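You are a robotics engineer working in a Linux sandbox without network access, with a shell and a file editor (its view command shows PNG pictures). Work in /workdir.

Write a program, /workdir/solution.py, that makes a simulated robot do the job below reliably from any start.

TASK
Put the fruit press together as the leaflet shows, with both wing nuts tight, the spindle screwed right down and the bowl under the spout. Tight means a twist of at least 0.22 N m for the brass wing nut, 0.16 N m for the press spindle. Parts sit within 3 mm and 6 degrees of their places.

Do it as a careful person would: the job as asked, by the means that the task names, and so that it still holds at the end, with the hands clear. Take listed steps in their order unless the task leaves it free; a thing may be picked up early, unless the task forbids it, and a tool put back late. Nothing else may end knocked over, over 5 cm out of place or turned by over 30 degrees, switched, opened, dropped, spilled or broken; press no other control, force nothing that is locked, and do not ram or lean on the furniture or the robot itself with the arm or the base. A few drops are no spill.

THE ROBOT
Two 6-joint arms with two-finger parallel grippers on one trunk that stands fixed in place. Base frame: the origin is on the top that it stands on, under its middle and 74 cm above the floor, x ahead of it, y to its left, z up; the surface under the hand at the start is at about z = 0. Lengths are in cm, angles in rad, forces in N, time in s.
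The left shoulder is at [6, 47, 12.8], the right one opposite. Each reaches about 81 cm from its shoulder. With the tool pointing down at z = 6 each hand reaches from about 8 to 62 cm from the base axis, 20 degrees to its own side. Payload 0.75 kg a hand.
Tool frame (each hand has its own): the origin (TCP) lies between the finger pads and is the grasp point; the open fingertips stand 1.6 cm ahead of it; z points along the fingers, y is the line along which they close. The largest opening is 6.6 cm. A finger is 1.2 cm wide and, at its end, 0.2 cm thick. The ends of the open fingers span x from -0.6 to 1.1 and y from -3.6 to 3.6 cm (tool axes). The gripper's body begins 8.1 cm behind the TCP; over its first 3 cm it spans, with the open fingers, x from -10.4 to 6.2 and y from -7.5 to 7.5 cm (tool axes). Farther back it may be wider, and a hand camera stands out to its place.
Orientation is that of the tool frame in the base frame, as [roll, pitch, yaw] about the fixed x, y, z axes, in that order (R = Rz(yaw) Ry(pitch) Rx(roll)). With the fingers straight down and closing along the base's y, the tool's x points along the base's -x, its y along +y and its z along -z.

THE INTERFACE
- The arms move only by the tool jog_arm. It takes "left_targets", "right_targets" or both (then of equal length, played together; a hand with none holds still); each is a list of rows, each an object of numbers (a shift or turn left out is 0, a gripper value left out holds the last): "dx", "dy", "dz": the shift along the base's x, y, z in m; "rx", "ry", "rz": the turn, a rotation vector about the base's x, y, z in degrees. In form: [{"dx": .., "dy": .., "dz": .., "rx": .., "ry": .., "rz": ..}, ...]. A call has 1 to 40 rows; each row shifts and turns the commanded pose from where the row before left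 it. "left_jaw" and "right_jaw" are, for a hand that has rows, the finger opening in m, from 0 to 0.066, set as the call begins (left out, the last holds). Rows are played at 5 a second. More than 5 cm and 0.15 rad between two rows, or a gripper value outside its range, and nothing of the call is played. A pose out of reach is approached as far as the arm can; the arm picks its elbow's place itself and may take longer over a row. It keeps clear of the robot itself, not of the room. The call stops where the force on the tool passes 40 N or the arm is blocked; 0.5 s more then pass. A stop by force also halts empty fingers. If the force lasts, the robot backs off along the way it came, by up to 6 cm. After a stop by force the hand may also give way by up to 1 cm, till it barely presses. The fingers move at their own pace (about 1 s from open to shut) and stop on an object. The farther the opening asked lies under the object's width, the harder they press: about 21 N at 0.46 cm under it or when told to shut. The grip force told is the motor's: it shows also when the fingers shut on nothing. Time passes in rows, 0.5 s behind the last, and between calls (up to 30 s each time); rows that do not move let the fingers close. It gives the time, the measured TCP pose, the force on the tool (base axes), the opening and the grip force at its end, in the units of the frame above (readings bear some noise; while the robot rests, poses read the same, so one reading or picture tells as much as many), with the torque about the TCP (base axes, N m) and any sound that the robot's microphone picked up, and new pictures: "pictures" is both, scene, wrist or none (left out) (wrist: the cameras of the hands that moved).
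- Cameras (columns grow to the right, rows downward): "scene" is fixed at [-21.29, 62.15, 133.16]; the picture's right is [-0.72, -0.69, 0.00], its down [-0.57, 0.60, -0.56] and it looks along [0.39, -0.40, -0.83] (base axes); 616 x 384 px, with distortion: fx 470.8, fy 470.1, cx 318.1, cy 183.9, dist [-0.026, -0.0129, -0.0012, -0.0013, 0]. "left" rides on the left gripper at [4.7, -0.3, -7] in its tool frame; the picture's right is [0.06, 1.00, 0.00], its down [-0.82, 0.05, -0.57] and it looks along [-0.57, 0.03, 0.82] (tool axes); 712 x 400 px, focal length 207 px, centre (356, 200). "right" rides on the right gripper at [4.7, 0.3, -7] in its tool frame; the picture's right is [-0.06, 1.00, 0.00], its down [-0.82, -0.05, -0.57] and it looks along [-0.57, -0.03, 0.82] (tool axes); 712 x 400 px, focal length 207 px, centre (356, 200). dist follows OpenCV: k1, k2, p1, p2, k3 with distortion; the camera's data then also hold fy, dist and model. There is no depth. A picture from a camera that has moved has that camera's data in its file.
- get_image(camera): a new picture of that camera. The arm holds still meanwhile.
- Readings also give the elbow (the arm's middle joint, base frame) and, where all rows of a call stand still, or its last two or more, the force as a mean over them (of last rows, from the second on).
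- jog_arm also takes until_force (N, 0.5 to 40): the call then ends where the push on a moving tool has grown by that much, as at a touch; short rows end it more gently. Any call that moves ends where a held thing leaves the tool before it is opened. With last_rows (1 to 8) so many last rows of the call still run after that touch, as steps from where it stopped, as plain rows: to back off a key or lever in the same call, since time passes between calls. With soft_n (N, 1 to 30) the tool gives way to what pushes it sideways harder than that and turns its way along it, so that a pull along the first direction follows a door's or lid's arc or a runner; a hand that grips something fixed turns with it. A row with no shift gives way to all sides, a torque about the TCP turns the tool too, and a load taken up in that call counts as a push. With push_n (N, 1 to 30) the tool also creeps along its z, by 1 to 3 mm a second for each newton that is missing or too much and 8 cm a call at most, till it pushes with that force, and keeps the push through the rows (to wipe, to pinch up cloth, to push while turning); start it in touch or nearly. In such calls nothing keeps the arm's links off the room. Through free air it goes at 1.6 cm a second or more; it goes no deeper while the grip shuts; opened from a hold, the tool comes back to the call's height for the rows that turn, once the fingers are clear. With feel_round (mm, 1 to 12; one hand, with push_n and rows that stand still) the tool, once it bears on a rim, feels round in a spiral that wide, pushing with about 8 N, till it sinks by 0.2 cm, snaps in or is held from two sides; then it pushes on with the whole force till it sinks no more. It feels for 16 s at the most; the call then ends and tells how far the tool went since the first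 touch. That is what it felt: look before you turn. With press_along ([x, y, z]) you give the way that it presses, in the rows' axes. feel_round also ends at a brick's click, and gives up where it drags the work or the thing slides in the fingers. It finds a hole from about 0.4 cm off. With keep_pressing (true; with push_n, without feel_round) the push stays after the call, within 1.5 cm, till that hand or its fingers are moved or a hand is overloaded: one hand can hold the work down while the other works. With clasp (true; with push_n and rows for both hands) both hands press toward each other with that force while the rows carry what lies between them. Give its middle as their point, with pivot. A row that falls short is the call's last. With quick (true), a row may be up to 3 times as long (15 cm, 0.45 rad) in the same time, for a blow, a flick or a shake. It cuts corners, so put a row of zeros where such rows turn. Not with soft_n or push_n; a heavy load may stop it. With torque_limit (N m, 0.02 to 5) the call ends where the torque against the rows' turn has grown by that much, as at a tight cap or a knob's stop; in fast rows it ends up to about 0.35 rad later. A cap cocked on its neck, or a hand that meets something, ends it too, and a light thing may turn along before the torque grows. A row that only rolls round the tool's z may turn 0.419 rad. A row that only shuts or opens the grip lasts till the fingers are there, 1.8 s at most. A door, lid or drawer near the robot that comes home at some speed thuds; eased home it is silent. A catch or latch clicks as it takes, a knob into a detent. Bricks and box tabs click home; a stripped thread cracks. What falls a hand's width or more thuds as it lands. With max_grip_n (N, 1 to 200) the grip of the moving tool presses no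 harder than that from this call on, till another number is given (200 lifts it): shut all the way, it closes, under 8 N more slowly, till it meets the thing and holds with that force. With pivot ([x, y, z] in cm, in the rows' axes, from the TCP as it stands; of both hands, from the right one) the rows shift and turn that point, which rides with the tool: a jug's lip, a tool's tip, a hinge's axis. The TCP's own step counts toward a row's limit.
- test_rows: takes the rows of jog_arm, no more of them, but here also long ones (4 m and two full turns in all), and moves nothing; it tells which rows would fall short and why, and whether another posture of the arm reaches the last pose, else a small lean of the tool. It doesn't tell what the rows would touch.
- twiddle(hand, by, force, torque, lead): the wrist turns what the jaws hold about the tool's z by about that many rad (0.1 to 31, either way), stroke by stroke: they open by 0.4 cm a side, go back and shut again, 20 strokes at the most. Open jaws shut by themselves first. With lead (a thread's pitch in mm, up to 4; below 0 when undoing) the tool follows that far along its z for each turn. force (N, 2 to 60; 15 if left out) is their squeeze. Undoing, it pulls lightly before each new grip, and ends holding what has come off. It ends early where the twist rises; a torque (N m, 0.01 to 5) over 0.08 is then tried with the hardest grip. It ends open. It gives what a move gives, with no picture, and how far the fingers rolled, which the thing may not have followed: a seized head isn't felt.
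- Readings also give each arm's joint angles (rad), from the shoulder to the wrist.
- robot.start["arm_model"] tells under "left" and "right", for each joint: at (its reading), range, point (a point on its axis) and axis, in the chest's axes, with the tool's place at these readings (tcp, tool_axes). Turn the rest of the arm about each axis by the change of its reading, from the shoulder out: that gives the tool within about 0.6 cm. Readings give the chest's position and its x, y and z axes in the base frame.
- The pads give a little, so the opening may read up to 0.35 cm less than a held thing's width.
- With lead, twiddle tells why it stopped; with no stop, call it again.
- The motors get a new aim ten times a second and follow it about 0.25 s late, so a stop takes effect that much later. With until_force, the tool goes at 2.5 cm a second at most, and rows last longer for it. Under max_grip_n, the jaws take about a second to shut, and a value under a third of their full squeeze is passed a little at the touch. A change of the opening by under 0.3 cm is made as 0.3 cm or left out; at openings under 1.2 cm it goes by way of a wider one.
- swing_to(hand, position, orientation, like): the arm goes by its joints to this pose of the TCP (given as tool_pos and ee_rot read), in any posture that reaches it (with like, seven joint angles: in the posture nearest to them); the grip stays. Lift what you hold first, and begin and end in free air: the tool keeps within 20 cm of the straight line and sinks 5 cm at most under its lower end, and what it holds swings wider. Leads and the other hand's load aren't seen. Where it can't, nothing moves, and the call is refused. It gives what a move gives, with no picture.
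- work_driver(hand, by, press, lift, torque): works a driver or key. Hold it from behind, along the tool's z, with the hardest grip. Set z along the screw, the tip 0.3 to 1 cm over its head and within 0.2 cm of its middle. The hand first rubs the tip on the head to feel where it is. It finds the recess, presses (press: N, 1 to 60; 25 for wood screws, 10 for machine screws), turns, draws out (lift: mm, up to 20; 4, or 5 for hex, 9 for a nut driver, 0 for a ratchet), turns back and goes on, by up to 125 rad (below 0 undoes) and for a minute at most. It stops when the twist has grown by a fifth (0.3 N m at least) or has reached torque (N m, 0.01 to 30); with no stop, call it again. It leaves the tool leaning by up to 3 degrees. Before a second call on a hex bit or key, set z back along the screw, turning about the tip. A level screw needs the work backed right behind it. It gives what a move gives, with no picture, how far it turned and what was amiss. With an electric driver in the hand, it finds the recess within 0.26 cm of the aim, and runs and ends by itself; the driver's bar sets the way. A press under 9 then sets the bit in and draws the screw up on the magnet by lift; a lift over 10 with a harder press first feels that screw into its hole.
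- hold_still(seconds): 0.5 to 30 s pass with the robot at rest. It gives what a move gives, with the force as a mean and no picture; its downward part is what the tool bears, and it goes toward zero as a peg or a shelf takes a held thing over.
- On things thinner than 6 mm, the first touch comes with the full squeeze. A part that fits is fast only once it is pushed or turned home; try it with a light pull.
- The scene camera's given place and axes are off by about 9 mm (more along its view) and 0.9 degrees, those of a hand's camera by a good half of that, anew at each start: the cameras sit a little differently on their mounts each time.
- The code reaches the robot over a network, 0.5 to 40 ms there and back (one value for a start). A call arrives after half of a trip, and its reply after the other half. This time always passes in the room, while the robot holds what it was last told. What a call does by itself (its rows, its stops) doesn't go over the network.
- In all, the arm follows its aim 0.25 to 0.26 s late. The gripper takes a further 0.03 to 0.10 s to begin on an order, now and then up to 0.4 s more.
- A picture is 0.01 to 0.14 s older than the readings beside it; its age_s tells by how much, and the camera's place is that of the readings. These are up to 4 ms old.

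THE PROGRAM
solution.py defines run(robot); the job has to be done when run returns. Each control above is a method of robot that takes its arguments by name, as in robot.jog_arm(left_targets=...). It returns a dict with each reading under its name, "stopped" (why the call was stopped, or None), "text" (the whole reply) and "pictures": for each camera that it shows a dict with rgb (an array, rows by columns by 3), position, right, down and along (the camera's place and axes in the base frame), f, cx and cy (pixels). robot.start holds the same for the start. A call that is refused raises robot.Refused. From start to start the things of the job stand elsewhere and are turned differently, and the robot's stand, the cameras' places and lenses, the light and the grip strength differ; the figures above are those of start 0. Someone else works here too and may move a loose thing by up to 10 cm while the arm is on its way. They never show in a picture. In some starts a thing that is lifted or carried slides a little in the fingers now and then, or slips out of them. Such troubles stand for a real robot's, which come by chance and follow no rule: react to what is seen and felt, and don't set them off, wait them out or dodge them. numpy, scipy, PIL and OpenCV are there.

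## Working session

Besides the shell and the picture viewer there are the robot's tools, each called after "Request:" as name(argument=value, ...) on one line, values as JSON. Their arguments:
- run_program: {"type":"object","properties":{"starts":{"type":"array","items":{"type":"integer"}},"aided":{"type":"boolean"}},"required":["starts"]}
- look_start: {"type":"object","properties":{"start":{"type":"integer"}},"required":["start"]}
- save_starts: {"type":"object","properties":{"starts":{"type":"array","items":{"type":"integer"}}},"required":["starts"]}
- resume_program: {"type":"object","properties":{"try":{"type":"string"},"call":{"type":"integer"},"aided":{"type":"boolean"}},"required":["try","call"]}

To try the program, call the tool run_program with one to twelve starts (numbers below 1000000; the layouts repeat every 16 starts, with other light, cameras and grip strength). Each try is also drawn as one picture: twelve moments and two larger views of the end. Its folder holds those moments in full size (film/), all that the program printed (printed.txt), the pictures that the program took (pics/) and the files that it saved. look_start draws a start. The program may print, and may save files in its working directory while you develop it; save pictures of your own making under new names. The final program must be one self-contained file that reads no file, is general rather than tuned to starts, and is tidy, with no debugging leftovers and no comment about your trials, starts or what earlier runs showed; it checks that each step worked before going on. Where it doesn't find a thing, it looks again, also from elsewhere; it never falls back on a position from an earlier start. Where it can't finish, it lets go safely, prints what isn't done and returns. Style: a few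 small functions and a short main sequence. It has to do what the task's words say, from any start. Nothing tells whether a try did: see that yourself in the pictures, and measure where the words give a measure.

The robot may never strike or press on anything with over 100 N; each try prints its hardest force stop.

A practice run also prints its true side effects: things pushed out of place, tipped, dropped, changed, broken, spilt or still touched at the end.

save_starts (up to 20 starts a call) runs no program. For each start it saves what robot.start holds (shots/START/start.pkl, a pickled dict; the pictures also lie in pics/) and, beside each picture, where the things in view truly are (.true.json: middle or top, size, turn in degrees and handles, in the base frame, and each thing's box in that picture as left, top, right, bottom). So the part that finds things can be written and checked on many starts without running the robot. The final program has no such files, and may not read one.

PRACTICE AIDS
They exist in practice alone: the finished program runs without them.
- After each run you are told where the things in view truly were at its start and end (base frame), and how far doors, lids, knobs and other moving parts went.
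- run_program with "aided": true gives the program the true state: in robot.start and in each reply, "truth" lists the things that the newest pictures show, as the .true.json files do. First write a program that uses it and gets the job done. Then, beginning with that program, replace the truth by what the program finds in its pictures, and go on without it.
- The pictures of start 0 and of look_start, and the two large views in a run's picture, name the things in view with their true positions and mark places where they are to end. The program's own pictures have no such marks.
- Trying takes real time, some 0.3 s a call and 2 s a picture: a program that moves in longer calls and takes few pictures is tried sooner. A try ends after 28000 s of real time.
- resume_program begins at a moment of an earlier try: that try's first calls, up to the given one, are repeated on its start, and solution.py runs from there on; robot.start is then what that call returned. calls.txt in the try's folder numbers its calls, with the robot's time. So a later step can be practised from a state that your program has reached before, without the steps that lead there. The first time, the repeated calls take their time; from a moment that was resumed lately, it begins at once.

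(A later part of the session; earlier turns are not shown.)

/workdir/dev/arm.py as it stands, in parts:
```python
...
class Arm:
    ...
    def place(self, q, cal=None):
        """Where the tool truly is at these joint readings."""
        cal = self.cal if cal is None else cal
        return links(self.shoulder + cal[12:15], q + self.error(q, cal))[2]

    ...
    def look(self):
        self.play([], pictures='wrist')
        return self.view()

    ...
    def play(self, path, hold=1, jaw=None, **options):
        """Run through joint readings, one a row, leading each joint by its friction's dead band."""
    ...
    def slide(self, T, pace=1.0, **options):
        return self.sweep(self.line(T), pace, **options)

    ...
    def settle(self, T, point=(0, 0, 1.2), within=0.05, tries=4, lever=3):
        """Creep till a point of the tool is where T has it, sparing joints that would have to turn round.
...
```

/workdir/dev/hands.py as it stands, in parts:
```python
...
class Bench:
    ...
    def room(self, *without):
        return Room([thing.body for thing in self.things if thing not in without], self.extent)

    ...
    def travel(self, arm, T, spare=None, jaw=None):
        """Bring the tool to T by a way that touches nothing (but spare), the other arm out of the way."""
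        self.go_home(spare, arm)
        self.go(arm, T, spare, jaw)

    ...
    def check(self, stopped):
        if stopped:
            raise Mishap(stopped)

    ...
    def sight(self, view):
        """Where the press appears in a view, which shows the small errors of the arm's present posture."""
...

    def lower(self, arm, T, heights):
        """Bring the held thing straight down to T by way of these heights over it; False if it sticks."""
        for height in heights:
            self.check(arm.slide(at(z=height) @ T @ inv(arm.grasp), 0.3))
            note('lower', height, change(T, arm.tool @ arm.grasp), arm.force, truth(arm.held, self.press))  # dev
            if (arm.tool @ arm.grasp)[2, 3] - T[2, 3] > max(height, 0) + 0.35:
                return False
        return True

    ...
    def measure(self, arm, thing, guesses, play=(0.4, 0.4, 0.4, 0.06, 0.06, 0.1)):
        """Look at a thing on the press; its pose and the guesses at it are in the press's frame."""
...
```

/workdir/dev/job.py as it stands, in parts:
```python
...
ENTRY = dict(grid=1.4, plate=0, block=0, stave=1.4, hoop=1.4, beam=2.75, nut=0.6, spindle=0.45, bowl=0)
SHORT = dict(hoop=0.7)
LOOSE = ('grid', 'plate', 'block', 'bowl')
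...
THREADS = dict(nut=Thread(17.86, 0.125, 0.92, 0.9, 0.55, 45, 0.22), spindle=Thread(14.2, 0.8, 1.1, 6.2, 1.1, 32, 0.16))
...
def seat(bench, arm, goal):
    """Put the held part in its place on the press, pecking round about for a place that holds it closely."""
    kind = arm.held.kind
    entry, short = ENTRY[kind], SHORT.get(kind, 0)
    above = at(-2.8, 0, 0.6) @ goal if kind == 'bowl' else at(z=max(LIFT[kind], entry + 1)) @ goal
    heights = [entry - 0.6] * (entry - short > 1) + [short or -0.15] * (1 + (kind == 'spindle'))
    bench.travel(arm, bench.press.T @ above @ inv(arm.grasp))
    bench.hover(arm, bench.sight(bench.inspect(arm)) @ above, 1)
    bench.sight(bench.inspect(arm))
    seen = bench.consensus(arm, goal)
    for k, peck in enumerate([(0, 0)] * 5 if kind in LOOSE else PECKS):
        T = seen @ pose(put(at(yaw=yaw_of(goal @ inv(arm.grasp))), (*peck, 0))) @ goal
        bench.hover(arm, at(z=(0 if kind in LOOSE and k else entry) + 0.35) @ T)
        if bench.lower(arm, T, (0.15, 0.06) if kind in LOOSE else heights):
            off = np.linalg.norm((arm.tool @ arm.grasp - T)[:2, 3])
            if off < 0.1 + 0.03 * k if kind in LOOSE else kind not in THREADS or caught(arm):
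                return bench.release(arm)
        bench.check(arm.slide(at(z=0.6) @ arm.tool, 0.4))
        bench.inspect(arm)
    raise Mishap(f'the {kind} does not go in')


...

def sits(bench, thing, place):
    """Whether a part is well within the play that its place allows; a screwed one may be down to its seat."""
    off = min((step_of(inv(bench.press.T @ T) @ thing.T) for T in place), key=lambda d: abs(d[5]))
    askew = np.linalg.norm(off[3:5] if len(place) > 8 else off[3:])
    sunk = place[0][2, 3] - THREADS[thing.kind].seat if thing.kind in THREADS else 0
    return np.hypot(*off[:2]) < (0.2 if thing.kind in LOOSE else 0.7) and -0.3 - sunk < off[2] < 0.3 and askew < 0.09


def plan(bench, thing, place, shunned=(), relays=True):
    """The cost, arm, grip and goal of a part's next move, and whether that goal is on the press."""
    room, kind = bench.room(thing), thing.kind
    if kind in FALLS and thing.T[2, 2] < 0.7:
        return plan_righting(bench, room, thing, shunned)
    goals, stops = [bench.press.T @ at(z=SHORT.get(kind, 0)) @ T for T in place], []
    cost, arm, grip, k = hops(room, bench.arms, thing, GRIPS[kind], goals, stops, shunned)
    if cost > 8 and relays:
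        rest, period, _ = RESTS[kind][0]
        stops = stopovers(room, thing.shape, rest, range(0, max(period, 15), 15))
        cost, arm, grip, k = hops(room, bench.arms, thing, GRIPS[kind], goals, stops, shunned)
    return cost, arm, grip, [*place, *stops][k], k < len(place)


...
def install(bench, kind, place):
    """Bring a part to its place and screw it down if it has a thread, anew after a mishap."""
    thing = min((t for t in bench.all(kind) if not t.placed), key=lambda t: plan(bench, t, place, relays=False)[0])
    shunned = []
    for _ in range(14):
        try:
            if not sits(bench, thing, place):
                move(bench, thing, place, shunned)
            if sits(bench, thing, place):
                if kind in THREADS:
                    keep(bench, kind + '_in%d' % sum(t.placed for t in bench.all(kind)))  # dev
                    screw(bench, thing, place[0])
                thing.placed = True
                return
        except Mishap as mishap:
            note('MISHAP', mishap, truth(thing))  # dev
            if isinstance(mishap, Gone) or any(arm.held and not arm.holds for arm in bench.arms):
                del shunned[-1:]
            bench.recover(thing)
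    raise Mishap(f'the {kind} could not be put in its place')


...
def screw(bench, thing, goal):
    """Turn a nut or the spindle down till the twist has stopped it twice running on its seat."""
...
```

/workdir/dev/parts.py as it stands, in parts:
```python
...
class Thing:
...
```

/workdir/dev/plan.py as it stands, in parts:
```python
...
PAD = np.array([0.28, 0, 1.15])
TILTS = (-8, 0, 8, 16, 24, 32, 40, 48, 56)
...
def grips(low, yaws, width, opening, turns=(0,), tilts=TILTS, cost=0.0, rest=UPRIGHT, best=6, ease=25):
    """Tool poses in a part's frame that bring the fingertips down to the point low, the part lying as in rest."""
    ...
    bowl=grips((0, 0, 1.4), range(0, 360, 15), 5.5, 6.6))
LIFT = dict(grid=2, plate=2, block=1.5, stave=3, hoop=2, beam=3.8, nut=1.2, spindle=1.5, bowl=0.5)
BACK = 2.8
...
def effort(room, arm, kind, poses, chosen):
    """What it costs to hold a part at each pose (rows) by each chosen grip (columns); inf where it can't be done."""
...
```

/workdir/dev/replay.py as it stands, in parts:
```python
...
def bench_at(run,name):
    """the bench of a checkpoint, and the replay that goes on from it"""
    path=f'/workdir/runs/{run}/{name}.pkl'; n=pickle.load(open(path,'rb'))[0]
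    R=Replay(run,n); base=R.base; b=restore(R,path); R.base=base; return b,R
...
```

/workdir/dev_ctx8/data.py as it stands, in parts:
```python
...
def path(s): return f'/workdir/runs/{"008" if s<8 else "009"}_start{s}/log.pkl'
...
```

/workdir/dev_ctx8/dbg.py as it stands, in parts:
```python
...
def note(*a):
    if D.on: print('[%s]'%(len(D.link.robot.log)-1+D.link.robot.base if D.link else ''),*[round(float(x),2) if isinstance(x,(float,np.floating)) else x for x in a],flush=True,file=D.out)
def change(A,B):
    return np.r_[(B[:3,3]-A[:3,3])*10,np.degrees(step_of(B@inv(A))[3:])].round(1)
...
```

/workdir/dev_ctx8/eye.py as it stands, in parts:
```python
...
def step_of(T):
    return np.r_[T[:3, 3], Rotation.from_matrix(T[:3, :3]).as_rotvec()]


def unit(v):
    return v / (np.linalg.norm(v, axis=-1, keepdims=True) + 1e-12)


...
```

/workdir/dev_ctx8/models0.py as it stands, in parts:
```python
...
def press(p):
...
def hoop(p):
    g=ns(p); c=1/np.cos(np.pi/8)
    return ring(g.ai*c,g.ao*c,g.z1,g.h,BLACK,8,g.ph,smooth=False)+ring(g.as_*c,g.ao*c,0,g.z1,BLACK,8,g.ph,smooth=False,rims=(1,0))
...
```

```bash
cd /workdir/dev; cat eye.py; cat rep.py fin.py dbg.py
```

```text
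import copy
import cv2
import numpy as np
from scipy.spatial.transform import Rotation

# ---------------------------------------------------------------- poses (4 x 4, cm)


def pose(p=(0, 0, 0), R=None):
    T = np.eye(4)
    T[:3, 3] = p
    if R is not None:
        T[:3, :3] = R
    return T


def turn(axis, deg):
    return pose(R=Rotation.from_euler(axis, deg, degrees=True).as_matrix())


def at(x=0.0, y=0.0, z=0.0, yaw=0.0):
    return pose((x, y, z)) @ turn('z', yaw)


def inv(T):
    return pose(-T[:3, :3].T @ T[:3, 3], T[:3, :3].T)


def put(T, pts):
    return np.asarray(pts, float) @ T[:3, :3].T + T[:3, 3]


def nudge(d):
    """The pose of a small step: three shifts and a rotation vector."""
    return pose(d[:3], Rotation.from_rotvec(d[3:]).as_matrix())


def step_of(T):
    return np.r_[T[:3, 3], Rotation.from_matrix(T[:3, :3]).as_rotvec()]


def unit(v):
    return v / (np.linalg.norm(v, axis=-1, keepdims=True) + 1e-12)


def yaw_of(T):
    return np.degrees(np.arctan2(T[1, 0], T[0, 0]))


# ---------------------------------------------------------------- shapes: convex solids and their edges

ANY, RED, WOOD, BROWN, BLACK, STEEL, BRASS, CLAY, GREEN = range(9)


def ngon(r, n, z, phase=0.0):
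    a = np.radians(phase) + np.arange(n) * 2 * np.pi / n
    return np.c_[r * np.cos(a), r * np.sin(a), np.full(n, float(z))]


def solid(low, high, stuff, T=None, smooth=False, hollow=False, body=True, rims=(1, 1), seams=True):
    """The frustum between two polygons. A hollow one is the wall of a hole."""
    low, high = (put(np.eye(4) if T is None else T, p) for p in (low, high))
    n, nxt = len(low), np.roll(np.arange(len(low)), -1)
    side = unit(np.cross(low[nxt] + high[nxt] - low - high, high + high[nxt] - low - low[nxt]))
    up = unit(np.cross(high, high[nxt]).sum(0))
    down = -unit(np.cross(low, low[nxt]).sum(0))
    planes = np.r_[np.c_[side, (side * low).sum(1)], [[*up, up @ high[0]], [*down, down @ low[0]]]]
    side = -side if hollow else side
    groups = [(rims[0], low, low[nxt], side, np.tile(down, (n, 1)), 1),
              (rims[1], high, high[nxt], side, np.tile(up, (n, 1)), 1),
              (seams, low[nxt], high[nxt], side, side[nxt], not smooth)]
    edges = [np.c_[a, b, f, g, np.full(n, sharp), np.full(n, stuff)] for on, a, b, f, g, sharp in groups if on]
    return [dict(edges=np.vstack(edges + [np.zeros((0, 14))]), stuff=stuff, corners=np.r_[low, high],
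                 planes=planes if body and not hollow else None)]


def box(sx, sy, z0, z1, stuff, T=None, **kw):
    c = np.array([[1, -1], [1, 1], [-1, 1], [-1, -1]]) * [sx / 2, sy / 2]
    return solid(np.c_[c, [z0] * 4], np.c_[c, [z1] * 4], stuff, T, **kw)


def rod(r0, r1, z0, z1, stuff, T=None, n=24, **kw):
    return solid(ngon(r0, n, z0), ngon(r1, n, z1), stuff, T, smooth=True, **kw)


def ring(r_in, r_out, z0, z1, stuff, n=24, phase=0.0, T=None, smooth=True, rims=(1, 1)):
    i0, i1, o0, o1 = (ngon(r, n, z, phase) for r in (r_in, r_out) for z in (z0, z1))
    parts = solid(o0, o1, stuff, T, smooth, body=False, rims=rims)
    parts += solid(i0, i1, stuff, T, hollow=True, seams=False, rims=rims)
    for k in range(n):
        low, high = ([i[k - 1], o[k - 1], o[k], i[k]] for i, o in ((i0, o0), (i1, o1)))
        parts += solid(low, high, stuff, T, rims=(0, 0), seams=False)
    return parts


class Shape:
    def __init__(self, parts):
        self.edges = np.vstack([p['edges'] for p in parts])
        self.corners = np.vstack([p['corners'] for p in parts])
        self.solids = [p for p in parts if p['planes'] is not None]
        self.planes = np.tile([0.0, 0, 0, 1], (len(self.solids), max(len(p['planes']) for p in self.solids), 1))
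        for row, p in zip(self.planes, self.solids):
            row[:len(p['planes'])] = p['planes']
        self.stuff = np.array([p['stuff'] for p in self.solids])
        self.centres = np.array([(p['corners'].min(0) + p['corners'].max(0)) / 2 for p in self.solids])
        self.radii = np.array([np.linalg.norm(p['corners'] - c, axis=1).max()
                               for p, c in zip(self.solids, self.centres)])

    def cast(self, eye, rays):
        """Distance and stuff of the first solid along each unit ray."""
        far, stuff = np.full(len(rays), 1e3), np.zeros(len(rays), int)
        to = self.centres - eye
        along = rays @ to.T
        i, k = np.nonzero(((to * to).sum(1) - along ** 2 < self.radii ** 2) & (along > -self.radii))
        slope = np.einsum('pkj,pj->pk', self.planes[k, :, :3], rays[i])
        t = (self.planes[:, :, 3] - self.planes[:, :, :3] @ eye)[k] / np.where(abs(slope) < 1e-9, 1e-9, slope)
        enter = np.where(slope < -1e-9, t, 0).max(1, initial=0)
        hit = enter < np.where(slope < -1e-9, 1e3, t).min(1, initial=1e3)
        order = np.argsort(-enter[hit])
        far[i[hit][order]], stuff[i[hit][order]] = enter[hit][order], self.stuff[k[hit][order]]
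        return far, stuff


# ---------------------------------------------------------------- pictures

TINTS = [  # stuff, weight, mean and spread of the tint against the table's
    (RED, 1, (1.55, 0.1, -1.0), (0.3, 0.11, 0.6)),
    (WOOD, 1, (0.42, -0.3, -0.1), (0.06, 0.08, 0.35)),
    (WOOD, 0.4, (0.54, -0.5, -1.1), (0.08, 0.12, 0.5)),
    (BROWN, 1, (0.7, -0.36, -0.8), (0.09, 0.14, 0.5)),
    (BROWN, 0.3, (0.52, -0.1, -0.4), (0.1, 0.1, 0.3)),
    (BLACK, 1, (0.16, 0.14, -1.7), (0.08, 0.1, 0.55)),
    (STEEL, 0.7, (0.17, 0.1, -0.2), (0.08, 0.12, 0.55)),
    (BRASS, 0.7, (0.44, -0.7, -0.7), (0.13, 0.25, 0.75)),
    (CLAY, 0.7, (0.65, -0.25, -0.2), (0.22, 0.2, 0.45)),
    (GREEN, 2, (0.0, 0.0, -0.1), (0.05, 0.06, 0.4))]
TINT_LOW, TINT_STEP = np.array([-0.4, -1.6, -3.0]), np.array([0.035, 0.035, 0.065])


def chance_table():
    tint = np.moveaxis(np.mgrid[:64, :64, :64], 0, -1) * TINT_STEP + TINT_LOW
    like = np.zeros((64, 64, 64, 9))
    for stuff, weight, mean, spread in TINTS:
        like[..., stuff] += weight / np.prod(spread) * (1 + (((tint - mean) / spread) ** 2).sum(-1) / 8) ** -5.5
    return (255 * (like / like.max(-1, keepdims=True)) ** 0.6).astype(np.uint8)


CHANCES = chance_table()


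class View:
    """A picture with the pose T of its camera (right, down, along) in the base frame."""

    def __init__(self, picture):
        self.rgb = cv2.GaussianBlur(np.asarray(picture['rgb'], np.float32), (0, 0), 0.6)
        axes = Rotation.from_matrix(np.array([picture[k] for k in ('right', 'down', 'along')], float).T)
        self.T = pose(picture['position'], axes.as_matrix())
        self.f = np.array([picture['f'], picture.get('fy', picture['f'])])
        self.c = np.array([picture['cx'], picture['cy']]) - 0.5
        self.dist = picture.get('dist', (0, 0))[:2]
        self.size = np.array(self.rgb.shape[1::-1])
        self.blind = np.zeros(self.rgb.shape[:2], np.uint8)
        self.stuff = None

    def tints(self):
        """Red and blue against green, and brightness, all as logarithms."""
        log = np.log(self.rgb + 8)
        return np.stack([log[..., 0] - log[..., 1], log[..., 2] - log[..., 1], log.mean(-1)], -1)

    def paint(self, green):
        """Give each pixel its chances (0 to 255) of being each stuff, by its tint against the table's."""
        cell = np.clip(np.rint((self.tints() - green - TINT_LOW) / TINT_STEP), 0, 63).astype(int)
        self.stuff = CHANCES[cell[..., 0], cell[..., 1], cell[..., 2]]

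    def chance(self, uv, stuff=slice(None)):
        u, v = np.moveaxis(np.clip(np.rint(uv), 0, self.size - 1).astype(int), -1, 0)
        return self.stuff[v, u, stuff] / np.float32(255)

    def pixels(self, pts):
        """Where points of the base frame show; far outside if they lie behind the camera."""
        p = put(inv(self.T), pts)
        xy = np.clip(p[..., :2] / np.maximum(p[..., 2:], 1e-3), -50, 50)
        r2 = np.minimum((xy * xy).sum(-1, keepdims=True), 1.5)
        return xy * (1 + self.dist[0] * r2 + self.dist[1] * r2 * r2) * self.f + self.c

    def rays(self, uv):
        xy = (uv - self.c) / self.f
        r2 = (xy * xy).sum(-1, keepdims=True)
        xy = xy / (1 + self.dist[0] * r2 + self.dist[1] * r2 * r2)
        return unit(np.concatenate([xy, np.ones_like(r2)], -1)) @ self.T[:3, :3].T

    def shows(self, uv, margin=3):
        inside = ((uv >= margin) & (uv <= self.size - 1 - margin)).all(-1)
        u, v = np.moveaxis(np.clip(np.rint(uv), 0, self.size - 1).astype(int), -1, 0)
        return inside & (self.blind[v, u] == 0)

    def without(self, bodies, above):
        """A copy that is blind to those solids of the bodies that stand higher than a level."""
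        view = copy.copy(self)
        view.blind = self.blind.copy()
        for corners in (put(T, s['corners']) for shape, T in bodies for s in shape.solids):
            if corners[:, 2].max() > above and put(inv(self.T), corners)[:, 2].min() > 1:
                cv2.fillConvexPoly(view.blind, cv2.convexHull(np.rint(self.pixels(corners)).astype(np.int32)), 1)
        return view

    def cast(self, bodies, rays):
        far, stuff = np.full(len(rays), 1e3), np.zeros(len(rays), int)
        for shape, T in bodies:
            d, s = shape.cast(put(inv(T), self.T[:3, 3]), rays @ T[:3, :3])
            stuff, far = np.where(d < far, s, stuff), np.minimum(d, far)
        return far, stuff


def sample(image, uv):
    maps = uv.reshape(len(uv), -1, 2).astype(np.float32)
    out = cv2.remap(image, maps[..., 0], maps[..., 1], cv2.INTER_LINEAR, borderMode=cv2.BORDER_REPLICATE)
    return out.reshape(uv.shape[:-1] + image.shape[2:])


def outline(view, shape, T, others=(), gap=4.0):
    """Points on the edges of a shape that the view should show, with the stuff on both their sides."""
    eye = put(inv(T), view.T[:3, 3])
    e = shape.edges
    a, b = e[:, 0:3], e[:, 3:6]
    front = [((eye - a) * e[:, k:k + 3]).sum(1) > 0 for k in (6, 9)]
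    index = np.nonzero(np.where(e[:, 12] > 0, front[0] | front[1], front[0] ^ front[1]))[0]
    span = np.linalg.norm(np.cross(unit(a - eye), unit(b - eye))[index], axis=1) * view.f[0]
    count = np.where(span > 1.5, np.ceil(span / gap), 0).astype(int)
    share = (np.arange(count.sum()) - np.repeat(count.cumsum() - count, count) + 0.5) / np.repeat(count, count)
    index = np.repeat(index, count)
    near, far = (np.linalg.norm(end - eye, axis=1)[index] for end in (a, b))
    share = share * near / (share * near + (1 - share) * far)
    local = a[index] + share[:, None] * (b - a)[index]
    pts = put(T, local)
    uv = view.pixels(pts)
    bodies = [(shape, T), *others]
    keep = np.nonzero(view.shows(uv))[0]
    to = pts[keep] - view.T[:3, 3]
    keep = keep[view.cast(bodies, unit(to))[0] > np.linalg.norm(to, axis=1) - 0.08]
    index, share, local, pts, uv = (x[keep] for x in (index, share, local, pts, uv))
    along = unit(view.pixels(pts + 0.01 * unit((b - a)[index]) @ T[:3, :3].T) - uv)
    normal = along[:, ::-1] * [1, -1]
    sides = view.cast(bodies, view.rays(np.r_[uv - 1.2 * normal, uv + 1.2 * normal]))[1].reshape(2, -1).T
    return dict(index=index, share=share, local=local, uv=uv, normal=normal, sides=sides,
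                own=e[index, 13].astype(int))


def find_edges(view, line, reach):
    """For each outline point, the offsets along its normal and the merits of the three likeliest edges."""
    steps = np.arange(-reach - 3, reach + 4.0)
    uv = line['uv'][:, None] + steps[None, :, None] * line['normal'][:, None]
    along = line['normal'][:, None, ::-1] * [1, -1]
    colour = sum(sample(view.rgb, uv + k * along) for k in (-1.2, 0, 1.2)) / 3
    slope = np.linalg.norm(colour[:, 2:] - colour[:, :-2], axis=2)[:, 1:-1]
    left, mid, right = slope[:, :-2], slope[:, 1:-1], slope[:, 2:]
    offset = steps[3:-3] + 0.5 * (left - right) / np.minimum(left + right - 2 * mid, -1e-6)
    contrast = (mid / (np.linalg.norm(colour[:, 3:-3], axis=2) + 60)) ** 2
    merit = contrast / (contrast + 0.1 ** 2) * (mid > left) * (mid >= right) * view.shows(uv[:, 3:-3])
    merit = merit * agreement(view, line, uv)
    best = np.argsort(-merit, axis=1)[:, :3]
    merit = np.take_along_axis(merit, best, 1)
    return np.where(merit > 0, np.take_along_axis(offset, best, 1), 0), merit


def match(offset, merit, moved, blur):
    """The weighted misfit of each outline point, which has moved along its normal since the search."""
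    miss = offset - moved[:, None]
    like = merit * np.exp(-0.5 * (miss / blur) ** 2)
    total = like.sum(1)
    return (like * miss).sum(1) / (total + 1e-9), total / (total + 0.25)


def agreement(view, line, uv):
    """How well the colours on both sides of each candidate edge suit the stuff that should lie there."""
    chance = np.ones((len(uv), uv.shape[1] - 6))
    for stuff, beside in zip(line['sides'].T, (uv[:, 1:-5], uv[:, 5:-1])):
        known = stuff[:, None] != ANY
        p = view.chance(beside, np.where(stuff == ANY, line['own'], stuff)[:, None])
        chance *= np.where(known, 0.2 + 0.8 * np.sqrt(p), 1 - 0.6 * p)
    return chance


def adjust(terms, x, sigma, reaches, centre=0.0):
    """Fit the numbers x to the pictures' edges, held to centre by their spread sigma.

    terms(x) lists (view, camera pose, shape, its pose, other bodies). Returns x, and for each term the count of
    outline points and of those that found an edge."""
    x, sigma = np.array(x, float), np.asarray(sigma, float)
    for reach in reaches:
        now = terms(x)
        nearby = [terms(x + 1e-3 * sigma * e) for e in np.eye(len(x))]
        found, tally = [], np.zeros((len(now), 2))
        for k, (view, camera, shape, T, others) in enumerate(now):
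            view.T = camera
            line = outline(view, shape, T, others)
            if len(line['uv']) < 4:
                continue
            pts = put(T, line['local'])
            pull = np.stack([((view.pixels(pts + 1e-3 * e) - line['uv']) * line['normal']).sum(1)
                             for e in np.eye(3)], 1) / 1e-3 @ T[:3, :3]
            steps = np.array([inv(T) @ camera @ inv(n[k][1]) @ n[k][3] for n in nearby])
            steps = np.c_[steps[:, :3, 3], (steps[:, [2, 0, 1], [1, 2, 0]] - steps[:, [1, 2, 0], [2, 0, 1]]) / 2]
            found.append((k, np.c_[pull, np.cross(line['local'], pull)] @ steps.T / 1e-3, *find_edges(view, line, reach)))
        step, blur = np.zeros(len(x)), max(0.8, reach / 3)
        for _ in range(6):
            H, g = np.eye(len(x)), (centre - x) / sigma - step
            for k, J, offset, merit in found:
                miss, weight = match(offset, merit, J @ step, blur)
                tally[k] = len(weight), weight.sum()
                weight = weight / blur ** 2 / (1 + len(weight) / 300)
                H, g = H + J.T @ (J * weight[:, None]), g + J.T @ (weight * miss)
            step += np.linalg.solve(H, g)
        x += step * sigma
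    for view, camera, *_ in terms(x):
        view.T = camera
    return x, tally
"""compact report of runs: rep.py 025 [starts]"""
import os,sys,glob,re
for d in sorted(glob.glob(f'/workdir/runs/{sys.argv[1]}_*'),key=lambda d:int(d.split('start')[1])):
    if sys.argv[2:] and d.split('start')[1] not in sys.argv[2:]: continue
    L=open(d+'/notes.txt').read().split('\n'); out=[]; ev=[]; pecks=0; strokes=0; cur=''
    for l in L:
        m=re.match(r'\[(\d+)\] (\S+) ?(.*)',l)
        if not m: continue
        i,k,r=m.groups()
        if k=='PLAN':
            w=r.split(); cur=w[0]; pecks=0; out.append('%s%s%s%s'%(cur[:2] if not out or cur[:2]!=last else '',w[2][0].upper() if w[-1]=='True' else w[2][0],w[5],'w'*(w[3]=='4.4'))); last=cur[:2]
        if k=='hover': pecks+=1
        if k=='measure' and pecks: 
            if pecks>2+(cur=='beam')*0: out[-1]+='(%d)'%(pecks-1 if cur!='beam' else pecks//2)
            pecks=0
        if k=='turned': strokes+=1
        if k=='KEPT' and r.endswith('t'): out.append('s%d'%strokes); strokes=0
        if 'for practice' in r or 'thud' in r: continue
        if k in('MISHAP','RELOCATE','DONE','DROP','SHOVE','REFIT') or k=='SLID' and max(abs(float(x)) for x in re.findall(r'-?[0-9.]+',r.split(']')[1]))>6 or k=='!!' and 'torque grew' not in r and 'held thing left' not in r: ev.append('   %s %s %s %s'%(i,cur,k,re.sub(r'\s+',' ',r.replace('; the commanded pose is now the measured one',''))[:130]))
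    print(d.split('/')[-1],' '.join(out)); print('\n'.join(ev[:int(os.environ.get('N',16))]))
"""last true offsets (mm, deg) of the loose parts on the press: fin.py RUN..."""
import sys,pickle,glob,numpy as np,re
for run in sys.argv[1:]:
  for d in sorted(glob.glob(f'/workdir/runs/{run}_*')):
    base,log=pickle.load(open(d+'/log.pkl','rb')); n,b=None,None
    sys.path.insert(0,'/workdir/dev'); import job
    p=pickle.load(open(d+'/surveyed.pkl','rb'))[1].press.T[:2,3]; c0=np.array([31+5*round((p[0]-31)/5),5*round(p[1]/5)])
    out={}
    for c,kw,r in log:
        for t in r.get('truth') or []:
            for k,z,x,per in (('grid',7,0,90),('plate',9,0,0),('block',12.5,0,90),('bowl',2.8,-12.78,0)):
                o=(np.array(t['centre'][:2])-c0-[x,0])*10
                if k in t['name'] and t['centre'][2]>z and np.hypot(*o)<8 and t['centre'][2]<z+.95:
                    out.setdefault(k,[]).append('%.0f,%.0f'%tuple(o)+(' %d°'%((t['yaw']+45)%90-45) if per else ''))
    print(d[-11:],' | '.join(f'{k} {v[min(2,len(v)-1)]} > {v[-1]}' for k,v in out.items()))
"""development helpers: notes and overlay pictures"""
from eye import *
import os,pickle,vw
np.set_printoptions(precision=2,suppress=True,linewidth=200)
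class D: n=0; link=None; on=True; out=None; extra=0
def note(*a):
    if D.on: print('[%s]'%(len(D.link.robot.log)-1+D.link.robot.base if D.link else ''),*[round(float(x),2) if isinstance(x,(float,np.floating)) else x for x in a],flush=True,file=D.out)
def change(A,B):
    return np.r_[(B[:3,3]-A[:3,3])*10,np.degrees(step_of(B@inv(A))[3:])].round(1)
def show(v,bodies,others=(),s=1.5,tag=''):
    if not D.on: return
    im=vw.big(vw.up(np.clip(v.rgb,0,255),.7),s)
    for i,(sh,T) in enumerate(bodies):
        L=outline(v,sh,T,bodies[:i]+bodies[i+1:]+list(others),gap=4)
        for u,w in (v.size-.5-L['uv'])*s-.5: cv2.circle(im,(int(u*4),int(w*4)),3,((255,255,0),(0,255,255),(255,0,255))[i%3],-1,cv2.LINE_AA,2)
    os.makedirs('o',exist_ok=True)
    cv2.imwrite('o/%04d%s.jpg'%(len(D.link.robot.log)-1+D.link.robot.base,tag),im,[1,92])
def keep(bench,name):
    r=bench.link.robot; bench.link.robot=None; rep=bench.link.reply; bench.link.reply=None
    pickle.dump((len(r.log)-1+r.base,bench),open(name+'.pkl','wb')); bench.link.robot=r; bench.link.reply=rep
    note('KEPT',name)
def restore(robot,path):
    n,bench=pickle.load(open(path,'rb')); robot.base=n; bench.link.robot=robot; bench.link.reply=robot.start; D.link=bench.link
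    from parts import SHAPES
    for t in bench.things: t.shape=SHAPES[t.kind]; t.origin=getattr(t,'origin',t.T)
    for a in bench.arms: a.sightings=getattr(a,'sightings',[])
    return bench
def nearest_truth(thing,p=None):
    L=[t for t in D.link.reply.get('truth') or [] if thing.kind in t['name']]
    return min(L,key=lambda t:np.linalg.norm(np.array(t['centre'])-(thing.middle if p is None else p)),default=None)
def truth(thing,press=None):
    t=nearest_truth(thing)
    if not t: return ''
    c=np.array(t['centre'])
    if press is not None:
        p=press.T[:2,3]; c[:2]-=[31+5*round((p[0]-31)/5),5*round(p[1]/5)]
    return 'T %s y%d t%d f%.1f'%(c.round(1),t['yaw'],t['tilt'],t['foot_top_z'][0])
def hang(arm):
    t=nearest_truth(arm.held,arm.tool[:3,3])
    return 'hang %.1f t%d'%(t['centre'][2]-arm.tool[2,3],t['tilt']) if t and np.linalg.norm(t['centre']-arm.tool[:3,3])<9.5 else ''
```

```bash
cd /workdir/dev; cp -r /workdir/dev /workdir/dev_ctx9 2>/dev/null; python - <<'E'
import re
s=open('job.py').read()
s=s.replace("SHORT = dict(hoop=0.7)","SHORT = dict(hoop=0.8)")
s=s.replace("""        if bench.lower(arm, T, (0.15, 0.06) if kind in LOOSE else heights):""",
"""        if bench.lower(arm, T, (0.15, 0.06) if kind in LOOSE else heights, 0.5 if kind == 'nut' else 0.35):""")
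a=s.index('def sits('); b=s.index('def plan(')
s=s[:a]+'''def nearest_seat(bench, thing, place):
    return min((bench.press.T @ T for T in place), key=lambda T: abs(step_of(inv(T) @ thing.T)[5]))


def sits(bench, thing, place):
    """Whether a part is well within the play that its place allows; a screwed one may be down to its seat."""
    goal = Thing(thing.kind, nearest_seat(bench, thing, place))
    off, turned = thing.middle - goal.middle, step_of(inv(goal.T) @ thing.T)[3:]
    askew = np.linalg.norm(turned[:2] if len(place) > 8 else turned)
    sunk = place[0][2, 3] - THREADS[thing.kind].seat if thing.kind in THREADS else 0
    aside, lean = (0.2, 0.09) if thing.kind in LOOSE else (0.7, 0.15)
    return np.hypot(*off[:2]) < aside and -0.3 - sunk < off[2] < 0.3 and askew < lean


def centre(bench, hoop, goal):
    """The hoop has play with the staves: push it to the middle with the pad of one finger."""
    for k in range(4):
        off = (inv(bench.press.T) @ hoop.T)[:2, 3]
        options = [(cost + grip.cost - 20 * unit(put(goal @ grip.T, PAD)[:2]) @ unit(off), arm, grip)
                   for arm in bench.arms for cost, grip
                   in zip(effort(bench.room(hoop), arm, 'hoop', [bench.press.T @ goal], NUDGES)[0], NUDGES)]
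        cost, arm, grip = min(options, key=lambda option: option[0])
        note('CENTRE', off, cost, arm.name, put(goal @ grip.T, PAD))  # dev
        if np.hypot(*off) < 0.14 or cost > -5:
            return
        bench.travel(arm, bench.press.T @ goal @ grip.T @ at(z=-BACK), jaw=grip.opening)
        T = bench.sight(arm.look()) @ goal @ grip.T
        arm.settle(T @ at(z=0.2 - BACK), within=0.1)
        bench.check(arm.slide(T @ at(z=-0.4), 0.6))
        arm.settle(T, tries=3)
        arm.play([], hold=5, jaw=grip.width - 0.06 * k)
        note('nudged', change(T, arm.tool), arm.width, arm.force)  # dev
        arm.play([], hold=4, jaw=grip.opening)
        bench.check(arm.slide(T @ at(z=-BACK), 0.7))
        bench.measure(arm, hoop, [inv(bench.press.T) @ hoop.T, goal])


'''+s[b:]
s=s.replace("""                    screw(bench, thing, place[0])
                thing.placed = True
""","""                    screw(bench, thing, place[0])
                elif kind == 'hoop':
                    centre(bench, thing, place[0])
                elif kind not in LOOSE:
                    thing.T = nearest_seat(bench, thing, place)
                thing.placed = True
""")
open('job.py','w').write(s)
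s=open('hands.py').read()
s=s.replace('''    def lower(self, arm, T, heights):
        """Bring the held thing straight down to T by way of these heights over it; False if it sticks."""''','''    def lower(self, arm, T, heights, lag=0.35):
        """Bring the held thing straight down to T by way of these heights over it; False if it sticks."""''')
s=s.replace("> max(height, 0) + 0.35:","> max(height, 0) + lag:")
open('hands.py','w').write(s)
s=open('plan.py').read()
s=s.replace("LIFT = dict(","NUDGES = grips((6.45, 0, 0.85), (90, 270), 2.8, 3.8, range(0, 360, 45), TILTS[:4])\nLIFT = dict(")
open('plan.py','w').write(s)
E
sed -i "s/'SHOVE','REFIT')/'SHOVE','REFIT','CENTRE')/" rep.py
cat replay.py | head -60; ls /workdir/runs | tail -14; ls /workdir/runs/039_start25 | head -50
```

```text
"""offline stand-in for the robot: gives back a run's logged replies and pictures"""
import pickle,glob,json,cv2,numpy as np,os
from job import *
def picture(f):
    p=json.load(open(f[:-3]+'json')); p['rgb']=np.ascontiguousarray(cv2.imread(f)[:,:,::-1]); return p
class Replay:
    class Refused(Exception): pass
    def __init__(s,run,at=0):
        s.dir=d='/workdir/runs/'+run; s.base,s.all=pickle.load(open(d+'/log.pkl','rb'))
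        F=sorted(glob.glob(d+'/pics/*_left.png')+glob.glob(d+'/pics/*_right.png'),key=lambda f:int(os.path.basename(f).split('_')[0]))
        first=[f for f in F if os.path.basename(f).startswith('000')]; F=[f for f in F if f not in first]
        idx=[i for i,(c,kw,r) in enumerate(s.all) if kw.get('pictures')]
        assert len(idx)==len(F),(len(idx),len(F)); s.files=dict(zip(idx,F))
        s.log=[None]*(1+at-s.base if at else 1)
        if at: s.start=s.reply(at-s.base-1)
        else:
            n=int(run.split('start')[1]); s.start=pickle.load(open(d+'/start.pkl' if os.path.exists(d+'/start.pkl') else f'/workdir/shots/{n}/start.pkl','rb'))
    def reply(s,i):
        r=dict(s.all[i][2]); r['pictures']={}
        if i in s.files: r['pictures'][s.files[i].split('_')[-1][:-4]]=picture(s.files[i])
        return r
    def jog_arm(s,**kw):
        i=len(s.log)-1; s.log.append(None)
        old=s.all[i][1]; assert set(old)==set(kw),('diverged',i+1+s.base,old.keys(),kw.keys())
        return s.reply(i)
def bench_at(run,name):
    """the bench of a checkpoint, and the replay that goes on from it"""
    path=f'/workdir/runs/{run}/{name}.pkl'; n=pickle.load(open(path,'rb'))[0]
    R=Replay(run,n); base=R.base; b=restore(R,path); R.base=base; return b,R
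def view_at(b,R,call):
    """the view that a call returned"""
    b.link.reply=R.reply(call-R.base-1); name=list(b.link.reply['pictures'])[0]
    return [a for a in b.arms if a.name==name][0].view()
def calls_with_pictures(R,a,z): return [i+1+R.base for i in R.files if a<=i+1+R.base<=z]
037_start15
038_start11
039_start16
039_start17
039_start18
039_start19
039_start21
039_start25
039_start26
039_start27
039_start28
039_start29
039_start30
039_start31
beam0.pkl
block0.pkl
bowl0.pkl
calls.txt
film
film.png
grid0.pkl
hoop0.pkl
log.pkl
notes.txt
nut0t.pkl
nut1t.pkl
nut_in0.pkl
nut_in1.pkl
o
pics
plate0.pkl
printed.txt
solution.py
spindle0t.pkl
spindle_in0.pkl
stave0.pkl
stave1.pkl
stave2.pkl
stave3.pkl
stave4.pkl
stave5.pkl
stave6.pkl
stave7.pkl
surveyed.pkl
```

```bash
cd /workdir/dev; cat > q5.py <<'E'
from replay import *
for d in sorted(glob.glob('/workdir/runs/039_*')):
    if not os.path.exists(d+'/hoop0.pkl'): continue
    b,R=bench_at(d.split('/')[-1],'hoop0'); hoop=b.all('hoop')[0]; goal=PLACES['hoop'][0][0]
    C=np.array([effort(b.room(hoop),arm,'hoop',[b.press.T@goal],NUDGES)[0]+[g.cost for g in NUDGES] for arm in b.arms]).min(0)
    ang=np.array([round(np.degrees(np.arctan2(*put(goal@g.T,PAD)[1::-1]))) for g in NUDGES])
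    print(d[-7:],b.press.T[:2,3],(inv(b.press.T)@hoop.T)[:3,3],sits(b,hoop,PLACES['hoop'][0]),{int(a):round(C[ang==a].min(),1) for a in sorted(set(ang))})
E
python q5.py 2>&1 | sed 's/np.float64//g'
```

```text
start18 [35.36  5.08] [-0.11 -0.03 13.  ] True {-158: (0.0), -113: (0.4), -112: (0.2), -68: (1.1), -23: (1.2), 22: (0.0), 23: (inf), 68: (0.0), 112: (0.0), 158: (0.0)}
start21 [41.14  0.04] [ 0.02  0.03 13.02] True {-158: (0.1), -113: (0.1), -112: (0.2), -68: (0.5), -23: (inf), 22: (inf), 23: (inf), 68: (0.8), 112: (0.2), 158: (0.1)}
start25 [40.22  0.35] [-0.11  0.28 13.04] True {-158: (0.1), -113: (0.1), -112: (0.2), -68: (0.5), -23: (inf), 22: (inf), 23: (inf), 68: (0.4), 112: (0.0), 158: (0.0)}
start26 [36.47 -5.76] [ 0.02  0.1  13.08] True {-158: (0.0), -113: (0.0), -112: (0.0), -68: (0.0), -23: (0.0), 22: (inf), 23: (inf), 68: (2.1), 112: (0.2), 158: (0.1)}
start27 [35.68  4.44] [-0.06 -0.04 12.96] True {-158: (0.0), -113: (0.6), -112: (0.2), -68: (0.9), -23: (inf), 22: (0.0), 23: (inf), 68: (0.0), 112: (0.0), 158: (0.0)}
start28 [41.11 -0.5 ] [ 0.05  0.15 13.01] True {-158: (0.0), -113: (0.1), -112: (0.2), -68: (0.4), -23: (inf), 22: (inf), 23: (inf), 68: (1.1), 112: (0.2), 158: (0.2)}
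start29 [31.41  5.22] [-0.01  0.04 12.95] True {-158: (0.0), -113: (0.0), -112: (0.2), -68: (0.2), -23: (0.2), 22: (0.0), 23: (inf), 68: (0.0), 112: (0.0), 158: (0.0)}
start30 [41.12 10.77] [ 0.1   0.06 13.01] True {-158: (0.0), -113: (0.0), -112: (0.2), -68: (inf), -23: (inf), 22: (0.0), 23: (inf), 68: (0.0), 112: (0.0), 158: (0.0)}
start31 [36.88  4.67] [ 0.07  0.24 13.03] True {-158: (0.0), -113: (1.1), -112: (0.2), -68: (2.1), -23: (inf), 22: (0.2), 23: (inf), 68: (0.0), 112: (0.0), 158: (0.0)}
```

```bash
cd /workdir/dev; python - <<'E'
s=open('plan.py').read()
s=s.replace("NUDGES = grips((6.45, 0, 0.85), (90, 270), 2.8, 3.8, range(0, 360, 45), TILTS[:4])\n",
"""NUDGES = [grip for radius, cost in ((6.45, 0), (7.7, 4))  # one pad meets the hoop from outside, or a stave from inside
          for grip in grips((radius, 0, 0.85), (90, 270), 2.8, 3.8, range(0, 360, 45), TILTS[:4], cost)]
""")
open('plan.py','w').write(s)
s=open('job.py').read()
old=s[s.index("    for k in range(4):\n        off = (inv(bench.press.T) @ hoop.T)"):s.index("        note('CENTRE'")]
new='''    pads = np.array([put(goal @ grip.T, PAD)[:2] for grip in NUDGES])
    ways = unit(pads * (np.linalg.norm(pads, axis=1, keepdims=True) - 7))
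    costs = np.vstack([effort(bench.room(hoop), arm, 'hoop', [bench.press.T @ goal], NUDGES) for arm in bench.arms])
    for k in range(4):
        off = (inv(bench.press.T) @ hoop.T)[:2, 3]
        cost = costs + [grip.cost for grip in NUDGES] + 20 * ways @ unit(off)
        i, j = np.unravel_index(cost.argmin(), cost.shape)
        arm, grip = bench.arms[i], NUDGES[j]
'''
s=s.replace(old,new).replace("or cost > -5:","or cost.min() > -5:").replace("note('CENTRE', off, cost, arm.name","note('CENTRE', off, cost.min(), arm.name")
open('job.py','w').write(s)
E
sed -n '/^def centre/,/^def plan(/p' job.py; python q5.py 2>&1 | sed 's/np.float64//g' | head -3
```

```text
def centre(bench, hoop, goal):
    """The hoop has play with the staves: push it to the middle with the pad of one finger."""
    pads = np.array([put(goal @ grip.T, PAD)[:2] for grip in NUDGES])
    ways = unit(pads * (np.linalg.norm(pads, axis=1, keepdims=True) - 7))
    costs = np.vstack([effort(bench.room(hoop), arm, 'hoop', [bench.press.T @ goal], NUDGES) for arm in bench.arms])
    for k in range(4):
        off = (inv(bench.press.T) @ hoop.T)[:2, 3]
        cost = costs + [grip.cost for grip in NUDGES] + 20 * ways @ unit(off)
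        i, j = np.unravel_index(cost.argmin(), cost.shape)
        arm, grip = bench.arms[i], NUDGES[j]
        note('CENTRE', off, cost.min(), arm.name, put(goal @ grip.T, PAD))  # dev
        if np.hypot(*off) < 0.14 or cost.min() > -5:
            return
        bench.travel(arm, bench.press.T @ goal @ grip.T @ at(z=-BACK), jaw=grip.opening)
        T = bench.sight(arm.look()) @ goal @ grip.T
        arm.settle(T @ at(z=0.2 - BACK), within=0.1)
        bench.check(arm.slide(T @ at(z=-0.4), 0.6))
        arm.settle(T, tries=3)
        arm.play([], hold=5, jaw=grip.width - 0.06 * k)
        note('nudged', change(T, arm.tool), arm.width, arm.force)  # dev
        arm.play([], hold=4, jaw=grip.opening)
        bench.check(arm.slide(T @ at(z=-BACK), 0.7))
        bench.measure(arm, hoop, [inv(bench.press.T) @ hoop.T, goal])


def plan(bench, thing, place, shunned=(), relays=True):
start18 [35.36  5.08] [-0.11 -0.03 13.  ] True {-158: (0.0), -113: (0.4), -112: (0.2), -68: (1.1), -23: (1.2), 22: (0.0), 23: (inf), 68: (0.0), 112: (0.0), 158: (0.0)}
start21 [41.14  0.04] [ 0.02  0.03 13.02] True {-158: (0.1), -113: (0.1), -112: (0.2), -68: (0.5), -23: (inf), 22: (inf), 23: (inf), 68: (0.8), 112: (0.2), 158: (0.1)}
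start25 [40.22  0.35] [-0.11  0.28 13.04] True {-158: (0.1), -113: (0.1), -112: (0.2), -68: (0.5), -23: (inf), 22: (inf), 23: (inf), 68: (0.4), 112: (0.0), 158: (0.0)}
```

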